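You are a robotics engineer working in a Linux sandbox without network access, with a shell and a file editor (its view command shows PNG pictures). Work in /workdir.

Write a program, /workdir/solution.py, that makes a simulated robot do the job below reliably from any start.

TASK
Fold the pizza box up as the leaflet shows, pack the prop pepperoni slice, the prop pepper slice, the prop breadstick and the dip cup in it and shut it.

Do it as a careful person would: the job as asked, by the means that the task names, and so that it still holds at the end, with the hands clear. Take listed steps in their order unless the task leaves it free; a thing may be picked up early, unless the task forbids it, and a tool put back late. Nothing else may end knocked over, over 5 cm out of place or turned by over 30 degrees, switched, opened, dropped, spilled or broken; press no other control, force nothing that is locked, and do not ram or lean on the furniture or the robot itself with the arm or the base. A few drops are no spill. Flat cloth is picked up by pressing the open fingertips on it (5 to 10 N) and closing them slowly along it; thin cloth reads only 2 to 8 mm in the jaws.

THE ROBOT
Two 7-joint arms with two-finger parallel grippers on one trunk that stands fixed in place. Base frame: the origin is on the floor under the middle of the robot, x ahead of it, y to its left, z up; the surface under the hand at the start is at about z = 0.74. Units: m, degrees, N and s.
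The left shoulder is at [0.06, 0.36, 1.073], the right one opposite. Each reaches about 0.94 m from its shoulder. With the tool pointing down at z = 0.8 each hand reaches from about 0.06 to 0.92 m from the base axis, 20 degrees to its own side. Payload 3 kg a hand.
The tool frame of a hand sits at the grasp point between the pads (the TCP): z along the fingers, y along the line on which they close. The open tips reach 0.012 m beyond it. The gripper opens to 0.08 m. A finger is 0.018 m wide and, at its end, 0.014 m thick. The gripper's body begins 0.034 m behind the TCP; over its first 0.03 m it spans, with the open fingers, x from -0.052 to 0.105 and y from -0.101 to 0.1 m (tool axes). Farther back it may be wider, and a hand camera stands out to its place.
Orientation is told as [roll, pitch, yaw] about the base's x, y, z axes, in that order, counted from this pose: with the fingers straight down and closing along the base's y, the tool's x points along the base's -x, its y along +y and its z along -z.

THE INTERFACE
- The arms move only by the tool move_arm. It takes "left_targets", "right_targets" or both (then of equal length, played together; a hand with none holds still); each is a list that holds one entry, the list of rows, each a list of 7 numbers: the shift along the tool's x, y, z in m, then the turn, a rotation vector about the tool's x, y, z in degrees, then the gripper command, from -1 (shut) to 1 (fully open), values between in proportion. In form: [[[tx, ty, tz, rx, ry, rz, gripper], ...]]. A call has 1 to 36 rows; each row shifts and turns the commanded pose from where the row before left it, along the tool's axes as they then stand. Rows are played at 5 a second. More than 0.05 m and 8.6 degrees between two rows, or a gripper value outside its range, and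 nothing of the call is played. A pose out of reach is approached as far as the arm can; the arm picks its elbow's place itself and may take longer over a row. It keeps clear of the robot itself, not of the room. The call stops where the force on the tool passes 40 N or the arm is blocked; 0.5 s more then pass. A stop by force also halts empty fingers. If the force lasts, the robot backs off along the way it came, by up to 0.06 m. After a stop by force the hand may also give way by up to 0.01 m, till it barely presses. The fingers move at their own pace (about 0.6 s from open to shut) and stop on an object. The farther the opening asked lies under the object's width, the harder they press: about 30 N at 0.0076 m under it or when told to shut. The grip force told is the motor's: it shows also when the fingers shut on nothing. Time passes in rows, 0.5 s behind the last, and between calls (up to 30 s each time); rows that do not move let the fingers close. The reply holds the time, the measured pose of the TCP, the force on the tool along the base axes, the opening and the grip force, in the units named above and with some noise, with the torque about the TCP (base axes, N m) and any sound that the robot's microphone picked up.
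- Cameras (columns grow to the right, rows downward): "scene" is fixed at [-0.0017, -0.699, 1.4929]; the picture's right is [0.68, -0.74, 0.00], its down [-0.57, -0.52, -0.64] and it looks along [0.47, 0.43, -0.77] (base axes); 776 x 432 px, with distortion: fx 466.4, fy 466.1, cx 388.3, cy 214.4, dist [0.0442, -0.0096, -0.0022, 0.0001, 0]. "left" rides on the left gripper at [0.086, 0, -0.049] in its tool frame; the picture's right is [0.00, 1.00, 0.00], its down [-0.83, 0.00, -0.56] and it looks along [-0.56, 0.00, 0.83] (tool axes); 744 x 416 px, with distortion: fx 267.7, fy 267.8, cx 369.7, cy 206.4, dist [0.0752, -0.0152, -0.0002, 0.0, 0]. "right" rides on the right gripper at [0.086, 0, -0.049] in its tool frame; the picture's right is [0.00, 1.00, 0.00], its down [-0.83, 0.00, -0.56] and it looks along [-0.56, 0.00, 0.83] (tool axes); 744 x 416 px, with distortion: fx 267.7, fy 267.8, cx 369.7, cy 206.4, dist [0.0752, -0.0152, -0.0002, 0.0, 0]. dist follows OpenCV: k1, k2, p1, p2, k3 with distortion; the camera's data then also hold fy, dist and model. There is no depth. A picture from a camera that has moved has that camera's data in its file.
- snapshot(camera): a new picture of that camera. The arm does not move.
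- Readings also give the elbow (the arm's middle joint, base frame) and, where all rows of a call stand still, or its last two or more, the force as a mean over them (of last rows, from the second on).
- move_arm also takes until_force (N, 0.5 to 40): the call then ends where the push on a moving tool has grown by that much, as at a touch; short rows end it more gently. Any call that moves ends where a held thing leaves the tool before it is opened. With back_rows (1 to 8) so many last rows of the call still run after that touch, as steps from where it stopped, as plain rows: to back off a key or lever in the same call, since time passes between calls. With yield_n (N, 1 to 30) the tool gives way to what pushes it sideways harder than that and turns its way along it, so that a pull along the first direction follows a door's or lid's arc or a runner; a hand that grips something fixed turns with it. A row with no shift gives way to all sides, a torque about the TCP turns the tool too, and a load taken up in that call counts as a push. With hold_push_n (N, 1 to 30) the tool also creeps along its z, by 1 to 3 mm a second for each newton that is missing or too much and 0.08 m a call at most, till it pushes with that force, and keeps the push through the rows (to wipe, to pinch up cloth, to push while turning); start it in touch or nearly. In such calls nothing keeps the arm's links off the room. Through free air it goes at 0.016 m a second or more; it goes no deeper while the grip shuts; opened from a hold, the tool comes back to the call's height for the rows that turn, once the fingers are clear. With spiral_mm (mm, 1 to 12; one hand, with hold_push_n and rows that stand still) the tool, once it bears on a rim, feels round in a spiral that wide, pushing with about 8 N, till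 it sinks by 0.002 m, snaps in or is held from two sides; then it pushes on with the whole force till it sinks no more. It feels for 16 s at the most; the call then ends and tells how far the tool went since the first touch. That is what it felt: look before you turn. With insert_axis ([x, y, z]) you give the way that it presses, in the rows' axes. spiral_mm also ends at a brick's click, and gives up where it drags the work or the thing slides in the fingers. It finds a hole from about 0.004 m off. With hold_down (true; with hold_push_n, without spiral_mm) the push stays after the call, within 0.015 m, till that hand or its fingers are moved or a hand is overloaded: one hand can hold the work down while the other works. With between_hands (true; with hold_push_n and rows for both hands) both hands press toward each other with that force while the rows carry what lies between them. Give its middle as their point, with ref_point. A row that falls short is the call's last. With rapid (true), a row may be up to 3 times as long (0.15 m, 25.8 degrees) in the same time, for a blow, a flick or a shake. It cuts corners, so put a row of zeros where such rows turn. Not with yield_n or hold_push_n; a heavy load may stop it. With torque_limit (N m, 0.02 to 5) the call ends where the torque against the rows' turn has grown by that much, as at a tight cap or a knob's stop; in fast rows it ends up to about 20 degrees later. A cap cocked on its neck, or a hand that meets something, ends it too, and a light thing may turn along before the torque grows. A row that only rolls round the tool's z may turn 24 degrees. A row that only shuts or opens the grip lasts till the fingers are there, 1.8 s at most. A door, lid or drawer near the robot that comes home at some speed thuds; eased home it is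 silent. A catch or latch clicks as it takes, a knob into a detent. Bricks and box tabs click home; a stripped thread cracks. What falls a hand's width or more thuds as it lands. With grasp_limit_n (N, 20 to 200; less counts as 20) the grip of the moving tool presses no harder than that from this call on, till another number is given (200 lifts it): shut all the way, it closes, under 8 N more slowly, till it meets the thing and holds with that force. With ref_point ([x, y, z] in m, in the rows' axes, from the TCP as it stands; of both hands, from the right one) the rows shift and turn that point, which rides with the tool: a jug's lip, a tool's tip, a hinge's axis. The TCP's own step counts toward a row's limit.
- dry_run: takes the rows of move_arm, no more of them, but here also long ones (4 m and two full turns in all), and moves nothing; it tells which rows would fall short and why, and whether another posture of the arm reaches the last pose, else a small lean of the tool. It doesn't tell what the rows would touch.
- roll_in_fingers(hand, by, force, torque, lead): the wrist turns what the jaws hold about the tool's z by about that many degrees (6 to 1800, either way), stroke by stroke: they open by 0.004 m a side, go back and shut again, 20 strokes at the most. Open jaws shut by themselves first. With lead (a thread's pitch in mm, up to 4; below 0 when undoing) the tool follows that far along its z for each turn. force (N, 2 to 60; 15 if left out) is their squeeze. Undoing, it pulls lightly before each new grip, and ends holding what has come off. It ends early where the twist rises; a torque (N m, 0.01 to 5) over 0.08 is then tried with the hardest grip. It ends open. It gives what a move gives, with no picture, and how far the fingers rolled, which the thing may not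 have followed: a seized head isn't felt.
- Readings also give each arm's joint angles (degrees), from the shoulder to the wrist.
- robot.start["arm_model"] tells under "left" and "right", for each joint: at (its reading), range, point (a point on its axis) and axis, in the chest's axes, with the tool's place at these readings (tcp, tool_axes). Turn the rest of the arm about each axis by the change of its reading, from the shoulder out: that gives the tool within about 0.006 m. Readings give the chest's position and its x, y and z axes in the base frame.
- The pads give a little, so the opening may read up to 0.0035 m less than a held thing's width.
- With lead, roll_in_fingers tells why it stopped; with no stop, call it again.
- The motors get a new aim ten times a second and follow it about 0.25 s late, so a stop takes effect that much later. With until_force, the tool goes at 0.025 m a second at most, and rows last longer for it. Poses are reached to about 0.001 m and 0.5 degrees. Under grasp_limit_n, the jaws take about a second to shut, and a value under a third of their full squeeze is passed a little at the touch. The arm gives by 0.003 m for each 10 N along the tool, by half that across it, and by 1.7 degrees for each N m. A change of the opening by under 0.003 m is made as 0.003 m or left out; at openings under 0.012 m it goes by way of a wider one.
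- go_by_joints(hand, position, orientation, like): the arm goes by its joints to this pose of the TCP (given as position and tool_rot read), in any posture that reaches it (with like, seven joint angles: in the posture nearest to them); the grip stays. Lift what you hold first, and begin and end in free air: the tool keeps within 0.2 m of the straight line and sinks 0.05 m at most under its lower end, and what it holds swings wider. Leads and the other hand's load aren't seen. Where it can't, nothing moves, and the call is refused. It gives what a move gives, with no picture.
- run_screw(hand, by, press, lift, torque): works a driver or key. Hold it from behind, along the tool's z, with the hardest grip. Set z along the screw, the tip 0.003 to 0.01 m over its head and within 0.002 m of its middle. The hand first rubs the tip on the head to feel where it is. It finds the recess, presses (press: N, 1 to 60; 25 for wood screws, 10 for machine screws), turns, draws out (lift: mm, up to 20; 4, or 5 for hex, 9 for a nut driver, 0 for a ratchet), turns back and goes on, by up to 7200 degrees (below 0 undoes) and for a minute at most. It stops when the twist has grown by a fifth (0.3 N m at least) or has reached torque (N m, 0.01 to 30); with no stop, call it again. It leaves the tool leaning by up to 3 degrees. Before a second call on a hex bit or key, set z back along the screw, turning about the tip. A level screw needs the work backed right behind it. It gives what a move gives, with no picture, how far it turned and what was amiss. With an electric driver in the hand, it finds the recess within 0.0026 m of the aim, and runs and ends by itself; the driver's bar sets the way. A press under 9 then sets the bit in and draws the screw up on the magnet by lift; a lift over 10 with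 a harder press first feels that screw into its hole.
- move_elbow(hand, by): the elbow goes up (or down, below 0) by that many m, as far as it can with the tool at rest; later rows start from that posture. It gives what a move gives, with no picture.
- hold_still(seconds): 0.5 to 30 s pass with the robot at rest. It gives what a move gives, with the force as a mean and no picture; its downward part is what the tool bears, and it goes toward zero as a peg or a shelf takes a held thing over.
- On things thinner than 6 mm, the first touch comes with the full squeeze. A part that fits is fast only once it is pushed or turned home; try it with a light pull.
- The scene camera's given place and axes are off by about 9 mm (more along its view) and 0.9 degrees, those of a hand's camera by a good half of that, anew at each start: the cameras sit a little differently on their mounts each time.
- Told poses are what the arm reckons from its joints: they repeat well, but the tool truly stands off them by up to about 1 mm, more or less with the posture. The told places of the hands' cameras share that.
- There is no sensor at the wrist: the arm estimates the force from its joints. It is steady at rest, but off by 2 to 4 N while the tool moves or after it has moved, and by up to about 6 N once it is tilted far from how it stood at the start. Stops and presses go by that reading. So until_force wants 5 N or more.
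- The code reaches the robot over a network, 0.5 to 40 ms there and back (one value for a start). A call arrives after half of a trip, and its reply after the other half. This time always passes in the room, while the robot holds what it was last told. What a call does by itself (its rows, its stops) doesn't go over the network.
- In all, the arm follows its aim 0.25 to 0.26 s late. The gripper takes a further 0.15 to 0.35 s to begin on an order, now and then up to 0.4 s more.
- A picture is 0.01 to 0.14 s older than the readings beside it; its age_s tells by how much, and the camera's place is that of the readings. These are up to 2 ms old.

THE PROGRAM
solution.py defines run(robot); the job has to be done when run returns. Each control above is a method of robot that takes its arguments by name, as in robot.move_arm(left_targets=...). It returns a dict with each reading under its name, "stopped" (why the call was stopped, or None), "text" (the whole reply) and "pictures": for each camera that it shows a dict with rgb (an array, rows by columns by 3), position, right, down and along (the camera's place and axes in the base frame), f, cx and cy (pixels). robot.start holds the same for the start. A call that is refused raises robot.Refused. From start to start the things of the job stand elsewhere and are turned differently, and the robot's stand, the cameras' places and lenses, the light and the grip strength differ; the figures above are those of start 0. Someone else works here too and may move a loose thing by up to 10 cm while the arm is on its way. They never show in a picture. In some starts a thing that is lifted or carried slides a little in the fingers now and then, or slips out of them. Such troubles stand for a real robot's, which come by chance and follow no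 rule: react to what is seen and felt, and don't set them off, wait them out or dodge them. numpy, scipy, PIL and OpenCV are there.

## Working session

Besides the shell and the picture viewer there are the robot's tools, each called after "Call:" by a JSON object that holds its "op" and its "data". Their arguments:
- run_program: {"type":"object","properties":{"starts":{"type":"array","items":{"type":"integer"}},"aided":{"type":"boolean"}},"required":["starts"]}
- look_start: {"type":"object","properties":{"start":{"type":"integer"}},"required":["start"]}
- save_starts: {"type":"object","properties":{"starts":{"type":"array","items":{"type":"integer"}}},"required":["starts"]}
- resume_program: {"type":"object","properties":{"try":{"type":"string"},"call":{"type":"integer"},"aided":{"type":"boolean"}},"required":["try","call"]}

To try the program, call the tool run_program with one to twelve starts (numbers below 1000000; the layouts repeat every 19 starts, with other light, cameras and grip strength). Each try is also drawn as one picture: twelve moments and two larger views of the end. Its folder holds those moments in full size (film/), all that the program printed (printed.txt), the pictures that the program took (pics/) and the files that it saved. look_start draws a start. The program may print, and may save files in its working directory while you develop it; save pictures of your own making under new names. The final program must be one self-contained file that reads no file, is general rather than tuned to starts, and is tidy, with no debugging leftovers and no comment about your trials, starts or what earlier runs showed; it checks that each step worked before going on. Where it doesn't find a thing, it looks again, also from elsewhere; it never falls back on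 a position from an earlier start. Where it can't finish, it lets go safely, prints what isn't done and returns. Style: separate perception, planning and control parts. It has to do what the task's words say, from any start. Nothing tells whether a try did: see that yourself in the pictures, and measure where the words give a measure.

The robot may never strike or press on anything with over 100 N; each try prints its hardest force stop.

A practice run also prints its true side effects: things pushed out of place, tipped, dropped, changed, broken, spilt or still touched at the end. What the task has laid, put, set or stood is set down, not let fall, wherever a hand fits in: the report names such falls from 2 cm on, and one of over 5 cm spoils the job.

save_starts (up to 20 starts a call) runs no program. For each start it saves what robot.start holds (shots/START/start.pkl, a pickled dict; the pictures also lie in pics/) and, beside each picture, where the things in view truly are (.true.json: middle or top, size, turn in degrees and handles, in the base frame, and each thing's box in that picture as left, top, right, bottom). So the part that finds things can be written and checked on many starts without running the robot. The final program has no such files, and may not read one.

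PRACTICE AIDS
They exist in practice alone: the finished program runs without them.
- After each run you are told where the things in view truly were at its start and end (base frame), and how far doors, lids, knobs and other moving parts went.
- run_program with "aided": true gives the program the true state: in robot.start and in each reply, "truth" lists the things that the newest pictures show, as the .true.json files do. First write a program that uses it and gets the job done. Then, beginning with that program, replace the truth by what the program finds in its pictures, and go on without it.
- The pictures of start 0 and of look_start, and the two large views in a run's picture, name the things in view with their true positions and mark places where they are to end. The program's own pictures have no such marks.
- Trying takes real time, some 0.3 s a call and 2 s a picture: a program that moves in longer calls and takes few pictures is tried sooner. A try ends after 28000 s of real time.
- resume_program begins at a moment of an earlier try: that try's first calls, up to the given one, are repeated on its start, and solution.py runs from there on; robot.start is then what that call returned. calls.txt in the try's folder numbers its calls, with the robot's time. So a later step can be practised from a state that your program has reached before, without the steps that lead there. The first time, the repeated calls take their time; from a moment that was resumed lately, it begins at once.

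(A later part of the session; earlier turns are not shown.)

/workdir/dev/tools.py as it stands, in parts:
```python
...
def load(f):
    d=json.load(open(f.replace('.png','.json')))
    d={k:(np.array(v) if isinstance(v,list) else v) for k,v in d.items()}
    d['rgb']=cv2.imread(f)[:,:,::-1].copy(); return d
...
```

Call:
{"op": "run_program", "data": {"starts": [4], "aided": true}}

```text
start 4: the program ran to its end; ended at 91 s after 38 calls; force stops 0; side effects: none; picture: runs/029_start4/film.png
truly, at the start (base frame, m): pizza box middle [0.577, -0.093, 0.741], turned 178.0 degrees; prop pepperoni slice middle [0.571, 0.389, 0.751], turned 32.0 degrees; pizza box inside top [0.577, -0.095, 0.743], turned 178.0 degrees; prop pepper slice middle [0.692, 0.187, 0.751], turned -151.0 degrees; prop breadstick middle [0.502, 0.203, 0.751], turned -101.0 degrees; dip cup middle [0.365, 0.243, 0.753], turned 131.0 degrees; pizza box right side middle [0.46, -0.09, 0.741], turned to 0.0 degrees (shut 90.0, open 0.0); pizza box right back ear middle [0.457, -0.211, 0.741], turned to 0.0 degrees (shut 90.0, open 0.0); pizza box back wall middle [0.574, -0.215, 0.741], turned to -0.0 degrees (shut 90.0, open 0.0); pizza box right front ear middle [0.463, 0.033, 0.741], turned to -0.0 degrees (shut 90.0, open 0.0); pizza box front wall middle [0.58, 0.029, 0.741], turned to -0.0 degrees (shut 90.0, open 0.0); pizza box right lid wing middle [0.463, -0.333, 0.741], turned to 0.0 degrees (shut 90.0, open 0.0); pizza box left side middle [0.694, -0.096, 0.741], turned to 0.0 degrees (shut 90.0, open 0.0); pizza box lid middle [0.57, -0.332, 0.741], turned to 0.0 degrees (shut 90.0, open 0.0); pizza box left back ear middle [0.691, -0.218, 0.741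], turned to 0.0 degrees (shut 90.0, open 0.0); pizza box wall top middle [0.581, 0.058, 0.741], turned to -0.0 degrees (shut 90.0, open 0.0)
truly, at the end (base frame, m): pizza box middle [0.495, -0.111, 0.741], turned 178.0 degrees; prop pepperoni slice middle [0.571, 0.389, 0.751], turned 32.0 degrees; pizza box inside top [0.495, -0.113, 0.743], turned 178.0 degrees; prop pepper slice middle [0.692, 0.187, 0.751], turned -151.0 degrees; prop breadstick middle [0.502, 0.203, 0.751], turned -101.0 degrees; dip cup middle [0.365, 0.243, 0.753], turned 131.0 degrees; pizza box lid flap middle [0.484, -0.463, 0.742], turned to 0.0 degrees (shut 90.0, open 0.0); pizza box inner wall middle [0.501, 0.068, 0.742], turned to -0.0 degrees (shut 90.0, open 0.0); pizza box right front ear middle [0.403, 0.014, 0.767], turned to -1.0 degrees (shut 90.0, open 0.0); pizza box wall top middle [0.5, 0.04, 0.742], turned to -0.0 degrees (shut 90.0, open 0.0); pizza box front wall middle [0.499, 0.011, 0.742], turned to 0.1 degrees (shut 90.0, open 0.0); pizza box lid middle [0.488, -0.351, 0.741], turned to -0.0 degrees (shut 90.0, open 0.0); pizza box right lid wing middle [0.381, -0.351, 0.742], turned to 0.1 degrees (shut 90.0, open 0.0); pizza box left lid wing middle [0.595, -0.357, 0.742], turned to 0.1 degrees (shut 90.0, open 0.0); pizza box left front ear middle [0.616, 0.007, 0.743], turned to 0.4 degrees (shut 90.0, open 0.0); pizza box right back ear middle [0.395, -0.23, 0.766], turned to -1.0 degrees (shut 90.0, open 0.0)
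truly, parts that move: pizza box right side turns from 90 (shut) to 0 (open) degrees: 0 at the start, 0 to 134.8 on the way, 79.7 at the end; pizza box right back ear turns from 90 (shut) to 0 (open) degrees: 0 at the start, -1.1 to 0 on the way, -1 at the end; pizza box back wall turns from 90 (shut) to 0 (open) degrees: -0 at the start, -0.3 to 0.2 on the way, -0 at the end; pizza box right front ear turns from 90 (shut) to 0 (open) degrees: -0 at the start, -1.1 to -0 on the way, -1 at the end; pizza box front wall turns from 90 (shut) to 0 (open) degrees: -0 at the start, -0 to 0.5 on the way, 0.1 at the end; pizza box right lid wing turns from 90 (shut) to 0 (open) degrees: 0 at the start, 0 to 0.1 on the way, 0.1 at the end; pizza box left side turns from 90 (shut) to 0 (open) degrees: 0 at the start, 0 to 1.9 on the way, 1.9 at the end; pizza box lid turns from 90 (shut) to 0 (open) degrees: 0 at the start, 0 to 0 on the way, -0 at the end
   [] 
hold           t=8 l tip=[47.  70.4  3.6] F=[ 4.6  1.1 20.6] w=60.0
   [pried] NearS=3 | moved 1.3 -0.7 0.6
   [pried] NearS=13 | moved 1.9 -1.3 1.1
75             t=23 r tip=[-118.2  -55.1   40.8] F=[-3.9 -0.5 -3.3] w=0.0
   [75] NearS=72 | moved 1.9 -1.4 1.1
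peak           t=36 r tip=[-75.7 -54.1  28.9] F=[-0.6 -0.3  6.1] w=0.0
   [peak] NearS=135 | moved 1.8 -1.5 1.2
   [near] NearS=80 | moved 0.8 -0.8 1.2
grip           t=44 r tip=[-92.4 -54.6  25.6] F=[-0.6 -0.6  0.3] w=2.6
   [carried]  | moved -0.9 0.0 0.3
hold           t=54 l tip=[-61.   70.4   3.9] F=[-5.3  0.  26.6] w=0.0
   [pried] NearS=80 | moved -0.7 -0.6 -0.6
   [pried] NearS=80 | moved -1.7 -1.6 -1.3
75             t=70 r tip=[117.4 -55.6  43.3] F=[-0.2 -0.3  1. ] w=0.0
   [75] FarS=2 NearS=80 | moved -3.2 -2.8 -2.1
peak           t=82 r tip=[ 77.2 -55.3  27. ] F=[-0.2  0.6  0.5] w=0.0
   [peak] FarS=2 NearS=80 | moved -3.0 -2.7 -2.2
   [far] NearS=80 | moved -3.9 -1.4 -2.1
FAILED left side
```

```bash
cd /workdir; ls; ls dev; ls runs | tail -5
```

```text
dev
pics
runs
shots
solution.py
start0
v
base.py
e1.py
e_sides.py
fold.py
geo.py
mos.py
tab.py
tools.py
025_start4
026_start4
027_start4
028_start4
029_start4
```

```bash
cd /workdir; cat dev/base.py; echo ------; cat dev/fold.py; echo ------; cat dev/e1.py
```

```text
import numpy as np, cv2, pickle, json
from scipy.spatial.transform import Rotation as Rot
np.set_printoptions(precision=4, suppress=True, linewidth=200)
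R0 = np.diag([-1., 1., -1.])
def rpy2R(a): return Rot.from_euler('xyz', a, degrees=True).as_matrix() @ R0
def R2rpy(R): return Rot.from_matrix(R @ R0.T).as_euler('xyz', degrees=True)
def unit(v): v=np.asarray(v,float); return v/np.linalg.norm(v)
def rot(axis, deg): return Rot.from_rotvec(unit(axis)*np.radians(deg)).as_matrix()
X,Y,Z=np.eye(3)
def sind(a): return np.sin(np.radians(a))
def cosd(a): return np.cos(np.radians(a))
class Arms:
    def __init__(s, robot):
        s.r=robot; s.last=robot.start; s.grip={}
        s.cmd={}; s.verbose=True
        if 'left_position' not in s.last: s.last=robot.hold_still(seconds=0.5)
        for h in ('left','right'):
            s.cmd[h]=s.pose(h); w=s.last[h+'_gripper_width']; s.grip[h]=-1 if w<0.005 else min(1,w/0.04-1)
    def pose(s,h): return np.array(s.last[h+'_position']), rpy2R(s.last[h+'_tool_rot'])
    def rows(s,h,wps,step=0.04,turn=8.):
        p,R=s.cmd[h]; g=s.grip[h]; out=[]
        for wp in wps:
            q,Q=wp[0],wp[1]; g=wp[2] if len(wp)>2 and wp[2] is not None else g
            q=p if q is None else np.asarray(q,float); Q=R if Q is None else Q
            rv=Rot.from_matrix(R.T@Q).as_rotvec()
            n=max(1,int(np.ceil(max(np.linalg.norm(q-p)/step,np.degrees(np.linalg.norm(rv))/turn)-1e-9)))
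            d=(q-p)/n; dR=Rot.from_rotvec(rv/n).as_matrix()
            for i in range(n):
                out.append([*(R.T@d),*np.degrees(rv/n),g]); R=R@dR
            p,R=q,Q
        return [[float(x) for x in r] for r in out],(p,R),g
    def extra(s):
        return ' | '.join(l for l in s.last['text'].split('\n') if l.strip() and not l.startswith(('left_','right_','clock','chest','right joints','left joints','stops so far')))
    def move(s,h,wps,step=0.04,turn=8.,**kw):
        return s.both({h:wps},step,turn,**kw)
    def both(s,plan,step=0.04,turn=8.,**kw):
        P={h:s.rows(h,w,step,turn) for h,w in plan.items()}
        n=max(len(p[0]) for p in P.values())
        for h,p in P.items(): p[0].extend([[0.]*6+[float(p[2])]]*(n-len(p[0])))
        reset=False
        for i in range(0,n,36):
            s.last=s.r.move_arm(**{h+'_targets':[p[0][i:i+36]] for h,p in P.items()},**kw)
            if s.extra() and "until_force" not in kw: print('   !!',list(P),s.extra()[:230])
            reset=bool(s.last['stopped']) or 'commanded pose is now' in s.last['text']
            if reset: break
        if s.last['stopped']:
            for h in ('left','right'): s.cmd[h]=s.pose(h)
        for h,p in P.items():
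            s.grip[h]=p[2]
            s.cmd[h]=s.pose(h) if reset or 'hold_push_n' in kw else p[1]
        return s.last
    def snap(s,c):
        return s.r.snapshot(camera=c)
def lookR(cam_pos, target, up):
    a=unit(np.asarray(target,float)-cam_pos); d=-(np.asarray(up,float)); d=unit(d-a*(d@a)); r=np.cross(d,a)
    C=np.c_[r,d,a]
    T=np.c_[[0,1,0],unit([-0.8265,0,-0.563]),unit([-0.563,0,0.8265])]
    R=C@T.T
    return np.asarray(cam_pos)-R@np.array([0.086,0,-0.049]),R
SH={'left side':'FarS','right side':'NearS','left front ear':'FarFE','right front ear':'NearFE','left back ear':'FarBE','right back ear':'NearBE','front wall':'Front','wall top':'Top','inner wall':'Inner','back wall':'Back','lid':'Lid','left lid wing':'FarW','right lid wing':'NearW','lid flap':'Flap'}
class Dev(Arms):
    """box-frame helper, mm"""
    def frame(s,c,yaw): s.c=np.array([c[0],c[1],0.74]); s.B=rot(Z,yaw-180)
    def P(s,u,v,z): return s.c+s.B@np.array([u,v,z])/1000
    def O(s,yaw=0,lean=None,deg=0):
        R=rot(Z,yaw)@R0
        if lean is not None and deg: R=rot(np.cross(Z,[lean[0],lean[1],0]),deg)@R
        return s.B@R
    def at(s,p,R,g=None,off=(0,0,12)):
        return (s.P(*p)-R@np.array(off)/1000,R,g)
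    def rep(s,h,tag='',off=(0,0,12)):
        p,R=s.pose(h); q=s.B.T@(p+R@np.array(off)/1000-s.c)*1000
        print(f"{tag:14s} t={s.last['clock']:.0f} {h[0]} tip={np.round(q,1)} F={np.round(s.B.T@np.array(s.last[h+'_force']),1)} w={s.last[h+'_gripper_width']*1000:.1f}")
        return q
    def state(s,tag='',cams=('scene',),update=False):
        th={}
        for c in cams:
            for t in s.snap(c).get('truth',[]): th[t['name']]=t
        out=' '.join(f"{SH[n[10:]]}={t['now']:.0f}" for n,t in th.items() if n[10:] in SH and abs(t['now'])>0.5)
        b=th.get('pizza box')
        if b:
            out+=f" | box {np.round(s.B.T@(np.array(b['centre'])-s.c)*1000,1)} yaw {b['yaw']} tilt {b['tilt']}"
            if update: s.frame(b['centre'],b['yaw'])
        print(f'  STATE {tag}: {out}')
        return th
PIV={'':(0,0),'back wall':(0,-96.5),'front wall':(0,96.5),'left side':(91.5,0),'right side':(-91.5,0),'lid':(0,-147.5),'wall top':(0,147.7),'inner wall':(0,154.4),
 'left back ear':(117.7,-93.2),'right back ear':(-117.7,-93.2),'left front ear':(117.7,93.2),'right front ear':(-117.7,93.2),'left lid wing':(86.9,-239.5),'right lid wing':(-86.9,-239.5),'lid flap':(0,-330)}
PAR={'back wall':'','front wall':'','left side':'','right side':'','lid':'back wall','wall top':'front wall','inner wall':'wall top','left back ear':'left side','left front ear':'left side','right back ear':'right side','right front ear':'right side','left lid wing':'lid','right lid wing':'lid','lid flap':'lid'}
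OUT={'back wall':-Y,'front wall':Y,'left side':X,'right side':-X,'lid':-Y,'wall top':Y,'inner wall':Y,'left back ear':-Y,'left front ear':Y,'right back ear':-Y,'right front ear':Y,'left lid wing':X,'right lid wing':-X,'lid flap':-Y}
def fk(n,p,ang):
    p=np.array(p,float)
    while n:
        o=np.array([*PIV[n],1.4]); p=o+rot(np.cross(OUT[n],Z),ang[n])@(p-o); n=PAR[n]
    return p
def _state(s,tag='',cams=('scene',),update=True,quiet=False):
    th={}
    for c in cams:
        for t in s.snap(c).get('truth',[]): th[t['name']]=t
    ang={n[10:]:t['now'] for n,t in th.items() if n[10:] in SH}
    a=[];b=[]
    for n,t in th.items():
        k=n[10:]
        if n=='pizza box': a.append((0,0)); b.append(t['centre'][:2])
        elif k=='inside': a.append((0,-1.8)); b.append(t['top'][:2])
        elif k in SH:
            try: a.append(fk(PAR[k],(*PIV[k],1.4),ang)[:2]); b.append(t['pivot'][:2])
            except KeyError: pass
    out=' '.join(f"{SH[n]}={x:.0f}" for n,x in sorted(ang.items()) if abs(x)>1.5)
    if len(a)>=3:
        a=np.array(a,float)/1000; b=np.array(b); a0=a-a.mean(0); b0=b-b.mean(0)
        y=np.degrees(np.arctan2((a0[:,0]*b0[:,1]-a0[:,1]*b0[:,0]).sum(),(a0*b0).sum())); c=b.mean(0)-rot(Z,y)[:2,:2]@a.mean(0)
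        if hasattr(s,'B'):
            d=s.B[:2,:2].T@(c-s.c[:2])*1000; dy=y-np.degrees(np.arctan2(s.B[1,0],s.B[0,0]))
            out+=f" | moved {d[0]:.1f} {d[1]:.1f} {dy:.1f}"
        if 'pizza box' in th and th['pizza box']['tilt']: out+=f" tilt {th['pizza box']['tilt']}"
        if update: s.frame(c,y+180)
    if not quiet: print(f'   [{tag}] {out}')
    s.th=th; s.ang=getattr(s,'ang',{}); s.ang.update(ang)
    return ang
Dev.state=_state
------
FT=14.5; CT=2.8
YAW={'left':-90,'right':90}
def wait(A,t): A.last=A.r.hold_still(seconds=t)
def sync(A,h): A.cmd[h]=A.pose(h)
def park(A,h,z=170):
    p,R=A.cmd[h]; up=p.copy(); up[2]=max(p[2],0.74+0.13)
    A.move(h,[(up,R),A.at((-40,270 if h=='left' else -400,z),A.O(YAW[h]))],step=0.045)
def hold(A,h,u,v,yaw=None,lean=None,deg=0,w=0,depth=12,hi=130,against=(0,0)):
    R=A.O(YAW[h] if yaw is None else yaw,lean,deg); z=CT+(FT+w/2)*sind(deg)
    A.move(h,[A.at((u,v,hi),R,w/40-1),A.at((u,v,z+10),R)],step=0.045); sync(A,h)
    d=np.array([0.06,0.36 if h=='left' else -0.36,0])-A.P(u,v,0)*[1,1,0]; d=A.B.T@unit(d)*0.3*depth-np.array([*against,0])*1.5
    A.move(h,[A.at((u,v,z),R),A.at((u+d[0],v+d[1],z-depth),R)],step=0.005); A.rep(h,'hold')
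def need(A,n,lo):
    if A.ang.get(n,0)<lo: raise SystemExit(f'FAILED {n}')
def fold(A,h,hp,n,L,peak,yaw,dwell=10,r=None,lean_end=1,bite=5.5,trace=False):
    n=np.array([n[0],n[1],0.]); hp=np.array([hp[0],hp[1],0.]); r=r or L-13
    def K(s,z,lean=0.7):
        R=A.O(yaw,-n,lean); sg=np.sign((A.B.T@R[:,1])@n)
        return A.at(hp+n*s+Z*z,R,-1,off=(0,sg*FT,12))
    def face(th,rad): return (-rad*cosd(th)-1.4*sind(th),1.4+rad*sind(th)-1.4*cosd(th))
    def pry(bite,top,lap,z0=0.):
        w=[K(-L-6,3),K(-L-5,z0),K(-L-2,z0)]+[K(-L+b,z0) for b in np.linspace(-0.5,bite,5)]
        for th in [4]+list(np.linspace(10,top,int((top-10)/7)+1)):
            s,z=face(th,L); w.append(K(s+bite*(1-th/130),max(z0,z-lap*min(1,th/15))))
        return w
    A.move(h,[K(-L-9,130),K(-L-9,10)],step=0.045); sync(A,h)
    A.move(h,pry(bite,30,1)+[K(-L-4,20),K(-L-7,10)])
    if trace: A.state('pried',update=False)
    A.move(h,pry(bite+1,45,3)+[K(-L+2,26),K(-L-7,10)])
    if trace: A.state('pried',update=False)
    A.move(h,pry(bite+2,75,8))
    if trace: A.rep(h,'75'); A.state('75',update=False)
    wps=[K(-L*0.12,r+1)]
    ths=np.linspace(95,peak,6)
    for i,th in enumerate(ths): wps.append(K(*face(th,r),1+(lean_end-1)*(i+1)/6))
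    A.move(h,wps); wait(A,dwell); A.rep(h,'peak'); A.state('peak',update=False)
    A.move(h,[K(*face(th,r)) for th in ths[-2::-2]]+[K(-L*0.3,r),K(-L*0.5,r+10),K(-L*0.5,130)],step=0.045)
def ear(A,h,su,sv,peak,side=82,z=14,r=40,dwell=10):
    yaw=-su*sv*(180-peak); R=A.O(yaw); Rb=A.B.T@R
    H=np.array([su*(91.5+(z+10)/np.tan(np.radians(side))),sv*93.,0])
    def C(psi,gap=0):
        e=np.array([-su*sind(psi),sv*cosd(psi),0]); n=np.array([su*cosd(psi),sv*sind(psi),0])
        sup=abs(n@Rb[:,0])*9+abs(n@Rb[:,1])*FT
        return H+e*r+n*(1.4+sup+gap)+Z*z
    A.move(h,[A.at(C(0,18)+Z*116,R,-1),A.at(C(0,18),R)],step=0.045); sync(A,h)
    A.move(h,[A.at(C(a),R) for a in np.linspace(0,peak,12)]); wait(A,dwell); A.state('peak',update=False)
    A.move(h,[A.at(C(a),R) for a in (peak-20,peak-40,90,75)]+[A.at(C(75)+Z*116,R)],step=0.045)
def carry(A,h,su,v,c,yaw,side=82):
    R=A.O(YAW[h]); g=(su*(91.5+2),v,26)
    A.move(h,[A.at((su*97,v,130),R,0),A.at((su*97,v,26),R),A.at(g,R,-1),(None,None),(None,None),(None,None)],step=0.045); A.rep(h,'grip')
    A.frame(c,yaw); R=A.O(YAW[h])
    A.move(h,[A.at(g,R)],step=0.02,turn=3)
    A.move(h,[(None,None,-0.2),(None,None),(None,None),A.at((g[0],v,130),R)],step=0.045)
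------
def run(robot):
    try: go(robot)
    except SystemExit as e: print(e)
def go(robot):
    A=Dev(robot); A.state()
    park(A,'right')
    hold(A,'left',47,70,w=60,against=(1,0))
    fold(A,'right',(-91.5,-55),(1,0),51.2,141,90,trace=True)
    park(A,'left'); A.state('near'); need(A,'right side',60)
    carry(A,'right',-1,-55,(0.5,-0.11),180); park(A,'right'); A.state('carried')
    hold(A,'left',-62,70,lean=(1,0),deg=12,depth=12,against=(-1,0))
    fold(A,'right',(91.5,-55),(-1,0),51.2,141,90,trace=True)
    park(A,'left'); park(A,'right'); A.state('far'); need(A,'left side',60)
    hold(A,'right',0,-240,w=60,depth=7)
    for su in (1,-1):
        ear(A,'left',su,1,150); A.state('ear')
    park(A,'right'); hold(A,'left',0,178,w=60,depth=7)
    for su in (1,-1):
        ear(A,'right',su,-1,150); A.state('ear')
    park(A,'right'); park(A,'left'); A.state('ears'); A.snap('left'); wait(A,0.5)
```

View /workdir/start0/pics/000_scene.png

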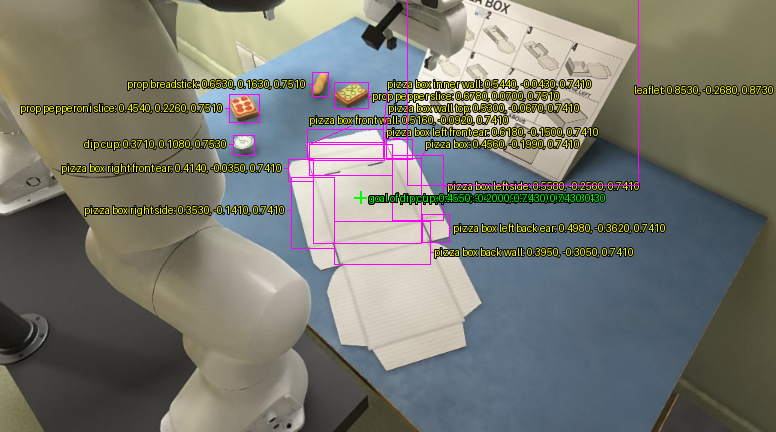

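```bash
cd /workdir; ls runs/002_start0/pics runs/003_start4/pics v; cat shots/4/pics/000_scene.true.json | head -c 6000
```

```text
runs/002_start0/pics:
000_left.json
000_left.png
000_right.json
000_right.png
000_scene.json
000_scene.png
002_right.json
002_right.png
004_right.json
004_right.png
007_right.json
007_right.png
009_right.json
009_right.png
011_right.json
011_right.png

runs/003_start4/pics:
000_left.json
000_left.png
000_right.json
000_right.png
000_scene.json
000_scene.png
003_right.json
003_right.png
006_right.json
006_right.png
008_right.json
008_right.png
010_right.json
010_right.png
013_right.json
013_right.png
015_right.json
015_right.png
017_right.json
017_right.png
019_right.json
019_right.png
022_right.json
022_right.png
024_right.json
024_right.png

v:
a.png
l0.png
l1.png
m0.png
m1.png
m2.png
{"time_s": 0.0, "things": [{"name": "pizza box", "centre": [0.577, -0.093, 0.741], "size": [0.183, 0.193, 0.003], "yaw": 178.0, "tilt": 0, "foot_top_z": [0.74, 0.743], "box": [358, 188, 453, 266]}, {"name": "prop pepperoni slice", "centre": [0.571, 0.389, 0.751], "size": [0.055, 0.074, 0.022], "yaw": 32.0, "tilt": 0, "foot_top_z": [0.74, 0.762]}, {"name": "pizza box inside", "top": [0.577, -0.095, 0.743], "size": [0.156, 0.156], "yaw": 178.0}, {"name": "prop pepper slice", "centre": [0.692, 0.187, 0.751], "size": [0.055, 0.074, 0.022], "yaw": -151.0, "tilt": 0, "foot_top_z": [0.74, 0.762], "box": [396, 127, 426, 151]}, {"name": "prop breadstick", "centre": [0.502, 0.203, 0.751], "size": [0.026, 0.09, 0.022], "yaw": -101.0, "tilt": 0, "foot_top_z": [0.74, 0.761], "box": [333, 144, 356, 155]}, {"name": "dip cup", "centre": [0.365, 0.243, 0.753], "size": [0.046, 0.046, 0.026], "yaw": 131.0, "tilt": 0, "foot_top_z": [0.74, 0.766], "box": [285, 141, 302, 158]}, {"name":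 "pizza box right side", "centre": [0.46, -0.09, 0.741], "moves": "turns", "axis": [0.03, 1.0, 0.0], "pivot": [0.485, -0.09, 0.741], "now": 0.0, "shut_open": [90.0, 0.0], "box": [339, 204, 377, 270]}, {"name": "pizza box right back ear", "centre": [0.457, -0.211, 0.741], "handles": [[0.46, -0.233, 0.741]], "moves": "turns", "axis": [-1.0, 0.03, 0.0], "pivot": [0.457, -0.183, 0.741], "now": 0.0, "shut_open": [90.0, 0.0], "box": [356, 264, 383, 291]}, {"name": "pizza box back wall", "centre": [0.574, -0.215, 0.741], "moves": "turns", "axis": [-1.0, 0.03, 0.0], "pivot": [0.574, -0.189, 0.741], "now": -0.0, "shut_open": [90.0, 0.0], "box": [378, 246, 461, 285]}, {"name": "pizza box right front ear", "centre": [0.463, 0.033, 0.741], "handles": [[0.468, 0.055, 0.741]], "moves": "turns", "axis": [1.0, -0.03, 0.0], "pivot": [0.462, 0.004, 0.741], "now": -0.0, "shut_open": [90.0, 0.0], "box": [337, 188, 357, 209]}, {"name": "pizza box front wall", "centre": [0.58, 0.029, 0.741], "moves": "turns", "axis": [1.0, -0.03, 0.0], "pivot": [0.58, 0.004, 0.741], "now": -0.0, "shut_open": [90.0, 0.0], "box": [353, 174, 427, 203]}, {"name": "pizza box right lid wing", "centre": [0.463, -0.333, 0.741], "handles": [[0.448, -0.344, 0.741]], "moves": "turns", "axis": [0.03, 1.0, 0.0], "pivot": [0.483, -0.33, 0.741], "now": 0.0, "shut_open": [90.0, 0.0], "box": [372, 287, 409, 360]}, {"name": "pizza box left side", "centre": [0.694, -0.096, 0.741], "moves": "turns", "axis": [-0.03, -1.0, 0.0], "pivot": [0.668, -0.095, 0.741], "now": 0.0, "shut_open": [90.0, 0.0], "box": [427, 185, 474, 246]}, {"name": "pizza box lid", "centre": [0.57, -0.332, 0.741], "moves": "turns", "axis": [-1.0, 0.03, 0.0], "pivot": [0.573, -0.24, 0.741], "now": 0.0, "shut_open": [90.0, 0.0], "box": [385, 265, 494, 364]}, {"name":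 "pizza box left back ear", "centre": [0.691, -0.218, 0.741], "handles": [[0.68, -0.239, 0.741]], "moves": "turns", "axis": [-1.0, 0.03, 0.0], "pivot": [0.692, -0.189, 0.741], "now": 0.0, "shut_open": [90.0, 0.0], "box": [454, 240, 479, 266]}, {"name": "pizza box wall top", "centre": [0.581, 0.058, 0.741], "moves": "turns", "axis": [1.0, -0.03, 0.0], "pivot": [0.581, 0.055, 0.741], "now": -0.0, "shut_open": [90.0, 0.0], "box": [355, 173, 420, 189]}]}
```

```bash
cd /workdir; cat runs/029_start4/printed.txt; echo; cat runs/019_start4/printed.txt | head -50; sed -n '/^def run/,$p' runs/019_start4/solution.py
```

```text
   [] 
hold           t=8 l tip=[47.  70.4  3.6] F=[ 4.6  1.1 20.6] w=60.0
   [pried] NearS=3 | moved 1.3 -0.7 0.6
   [pried] NearS=13 | moved 1.9 -1.3 1.1
75             t=23 r tip=[-118.2  -55.1   40.8] F=[-3.9 -0.5 -3.3] w=0.0
   [75] NearS=72 | moved 1.9 -1.4 1.1
peak           t=36 r tip=[-75.7 -54.1  28.9] F=[-0.6 -0.3  6.1] w=0.0
   [peak] NearS=135 | moved 1.8 -1.5 1.2
   [near] NearS=80 | moved 0.8 -0.8 1.2
grip           t=44 r tip=[-92.4 -54.6  25.6] F=[-0.6 -0.6  0.3] w=2.6
   [carried]  | moved -0.9 0.0 0.3
hold           t=54 l tip=[-61.   70.4   3.9] F=[-5.3  0.  26.6] w=0.0
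   [pried] NearS=80 | moved -0.7 -0.6 -0.6
   [pried] NearS=80 | moved -1.7 -1.6 -1.3
75             t=70 r tip=[117.4 -55.6  43.3] F=[-0.2 -0.3  1. ] w=0.0
   [75] FarS=2 NearS=80 | moved -3.2 -2.8 -2.1
peak           t=82 r tip=[ 77.2 -55.3  27. ] F=[-0.2  0.6  0.5] w=0.0
   [peak] FarS=2 NearS=80 | moved -3.0 -2.7 -2.2
   [far] NearS=80 | moved -3.9 -1.4 -2.1
FAILED left side

   [] 
hold           t=12 l tip=[54.8 29.1  5.8] F=[-3.6  5.5 26. ] w=79.7
pad 2.5 z0:  d1.5: th=0.5 Fu=-0 | d3: th=7.2 Fu=-4 | d5: th=6.7 Fu=-9 | d7: th=6.6 Fu=-10 |
pad 2.5 z1.0:  d1.5: th=0.8 Fu=-0 | d3: th=7.7 Fu=-6 | d5: th=7.3 Fu=-11 | d7: th=6.5 Fu=-14 |
pad 2.5 z1.8:  d1.5: th=0.7 Fu=-1 | d3: th=7.9 Fu=-8 | d5: th=8.0 Fu=-11 | d7: th=6.9 Fu=-15 |
back 2 z0.5:  d2: th=6.1 Fu=-3 | d4: th=6.2 Fu=-7 | d6: th=5.8 Fu=-9 |
back 2 z1.2:  d2: th=7.0 Fu=-3 | d4: th=6.9 Fu=-7 | d6: th=6.4 Fu=-9 |
   !! ['right'] stopped in row 6 (right hand): the force on the tool passed its limit at 40 N (the readings are from after the stop); the commanded pose is now the measured one
   !! ['right'] stopped in row 4 (right hand): the force on the tool passed its limit at 40 N (the readings are from after the stop); the commanded pose is now the measured one
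   !! ['right'] stopped in row 6 (right hand): the force on the tool passed its limit at 40 N (the readings are from after the stop); the commanded pose is now the measured one
back 10 z2.5:  d2: th=0.1 Fu=3 | d4: th=0.1 Fu=-0 | d6: th=0.1 Fu=-1 |
back 10 z5:  d2: th=0.1 Fu=1 | d4: th=0.1 Fu=0 | d6: th=0.1 Fu=-0 |
def run(robot):
    A=Dev(robot); A.state()
    Rl=A.O(-179,(1,0),15); Rr=A.O(90)
    A.move('right',[A.at((-220,-90,200),Rr,1)])
    A.move('left',[A.at((55,150,200),A.O(-90),1),A.at((55,30,150),Rl,1),A.at((55,30,10),Rl)])
    A.move('left',[(None,None)]*12,hold_push_n=25,hold_down=True); A.rep('left','hold')
    A.state(quiet=True); V=-40; e=-142.5
    for face,lean,zs,ds in [('pad',2.5,(0,1.0,1.8),(1.5,3,5,7)),('back',2,(0.5,1.2),(2,4,6)),('back',10,(2.5,5),(2,4,6))]:
        Rr=A.O(90,(-1,0),lean); s=np.sign((A.B.T@Rr[:,1])[0])
        off=(0,-s*40,12) if face=='pad' else (0,s*14.5,12)
        A.move('right',[A.at((e-8,V,25),Rr,1 if face=='pad' else -1,off=off),(None,None),(None,None)])
        for z in zs:
            line=f'{face} {lean} z{z}: '
            for d in ds:
                A.move('right',[A.at((e-6,V,12),Rr,off=off),A.at((e-6,V,z+1),Rr,off=off),A.at((e-4,V,z),Rr,off=off),A.at((e,V,z),Rr,off=off),A.at((e+d,V,z),Rr,off=off),(None,None),
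                   A.at((e+d,V,z+3),Rr,off=off),A.at((e+d+0.5,V,z+8),Rr,off=off)])
                F=A.B.T@np.array(A.last['right_force']); a=A.state(quiet=True).get('right side',np.nan)
                line+=f' d{d}: th={a:.1f} Fu={F[0]:.0f} |'
                A.move('right',[A.at((e-6,V,z+9),Rr,off=off)])
            print(line)
```

```bash
cd /workdir; cat dev/tools.py; cat > dev/lay.py <<'E'
import json,glob,numpy as np
def things(k):
    th={}
    for f in glob.glob(f'/workdir/shots/{k}/pics/*.true.json'):
        for t in json.load(open(f))['things']: th[t['name']]=t
    return th
if __name__=='__main__':
  for k in range(19):
    th=things(k); b=th['pizza box']; c=np.array(b['centre'][:2]); a=np.radians(b['yaw']-180); B=np.array([[np.cos(a),-np.sin(a)],[np.sin(a),np.cos(a)]])
    P=lambda u,v:c+B@np.array([u,v])/1000
    L=np.array([.06,.36]);R=np.array([.06,-.36]); d=lambda s,p:np.linalg.norm(s-p)
    l=th.get('leaflet')
    s=f"{k:2d} box {c} yaw {b['yaw']%360:.0f} Lhold {d(L,P(0,70)):.2f} Lpush {d(L,P(-102,80)):.2f} Rfar {d(R,P(102,-80)):.2f}"
    if l: s+=f" leaf {l['centre'][:2]} {l['yaw']:.0f}"
    s+=' props '+' '.join(str(np.round(B.T@(np.array(t['centre'][:2])-c)*1000).astype(int)).replace('  ',' ') for n,t in th.items() if n.startswith(('prop','dip')))
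    print(s)
E
python3 dev/lay.py
```

```text
import json,cv2,glob,numpy as np,sys
sys.path.insert(0,'/workdir/dev')
from base import *
def load(f):
    d=json.load(open(f.replace('.png','.json')))
    d={k:(np.array(v) if isinstance(v,list) else v) for k,v in d.items()}
    d['rgb']=cv2.imread(f)[:,:,::-1].copy(); return d
def proj(c,P):
    Q=(np.asarray(P,float)-c['position'])@np.c_[c['right'],c['down'],c['along']]
    x=Q[...,0]/Q[...,2]; y=Q[...,1]/Q[...,2]; k1,k2,p1,p2,k3=c['dist']; r=x*x+y*y
    s=1+k1*r+k2*r*r+k3*r**3
    u=c['f']*(x*s+2*p1*x*y+p2*(r+2*x*x))+c['cx']; v=c['fy']*(y*s+p1*(r+2*y*y)+2*p2*x*y)+c['cy']
    bad=(Q[...,2]<0.01)|(r>4)
    return np.stack([np.where(bad,-1e4,u),np.where(bad,-1e4,v)],-1)
 0 box [ 0.456 -0.199] yaw 151 Lhold 0.66 Lpush 0.56 Rfar 0.45 leaf [0.853, -0.268] -86 props [-208 371] [ 64 343] [ -3 412] [-223 227]
 1 box [ 0.555 -0.224] yaw 174 Lhold 0.72 Lpush 0.64 Rfar 0.59 props [-30 390] [121 325] [-44 277] [133 474]
 2 box [ 0.619 -0.096] yaw 175 Lhold 0.68 Lpush 0.59 Rfar 0.68 props [212 371] [-10 292] [ 44 448] [-172 313]
 3 box [ 0.643 -0.117] yaw 150 Lhold 0.75 Lpush 0.64 Rfar 0.64 props [-310 207] [-210 370] [-116 472] [-327 362]
 4 box [ 0.577 -0.093] yaw 178 Lhold 0.65 Lpush 0.56 Rfar 0.64 props [-23 481] [105 284] [-85 293] [-224 328]
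 5 box [ 0.52  -0.373] yaw 148 Lhold 0.84 Lpush 0.74 Rfar 0.52 props [-202 513] [-92 272] [-305 340] [-80 444]
 6 box [ 0.645 -0.218] yaw 179 Lhold 0.78 Lpush 0.69 Rfar 0.69 props [-160 225] [234 302] [-48 308] [ 70 292]
 7 box [ 0.631 -0.15 ] yaw 182 Lhold 0.72 Lpush 0.64 Rfar 0.69 props [-14 360] [ 94 282] [-152 424] [ 95 433]
 8 box [ 0.645 -0.125] yaw 214 Lhold 0.69 Lpush 0.66 Rfar 0.75 props [153 236] [337 135] [255 53] [289 223]
 9 box [ 0.561 -0.149] yaw 212 Lhold 0.65 Lpush 0.62 Rfar 0.66 props [319 42] [225 99] [305 228] [153 202]
10 box [ 0.468 -0.335] yaw 182 Lhold 0.75 Lpush 0.69 Rfar 0.52 props [140 362] [ 6 379] [201 458] [262 362]
11 box [ 0.685 -0.244] yaw 178 Lhold 0.82 Lpush 0.74 Rfar 0.72 props [-124 412] [ 97 505] [-20 253] [ 76 412]
12 box [ 0.569 -0.284] yaw 141 Lhold 0.81 Lpush 0.71 Rfar 0.54 props [-270 255] [-80 289] [-66 439] [-306 413]
13 box [ 0.43  -0.162] yaw 190 Lhold 0.58 Lpush 0.53 Rfar 0.50 props [128 448] [171 249] [379 306] [349 155]
14 box [ 0.553 -0.274] yaw 191 Lhold 0.74 Lpush 0.69 Rfar 0.61 props [-163 397] [ 11 397] [ 82 248] [174 467]
15 box [ 0.593 -0.225] yaw 178 Lhold 0.74 Lpush 0.66 Rfar 0.63 props [ 97 496] [ 46 271] [-115 273] [ 26 388]
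16 box [ 0.546 -0.208] yaw 133 Lhold 0.75 Lpush 0.65 Rfar 0.50 props [-189 206] [-87 273] [-132 372] [-245  34]
17 box [ 0.636 -0.1  ] yaw 164 Lhold 0.71 Lpush 0.61 Rfar 0.67 props [ 17 332] [121 437] [-43 498] [-196 414]
18 box [ 0.524 -0.144] yaw 190 Lhold 0.63 Lpush 0.56 Rfar 0.60 props [388 263] [252 258] [255 17] [239 133]
```

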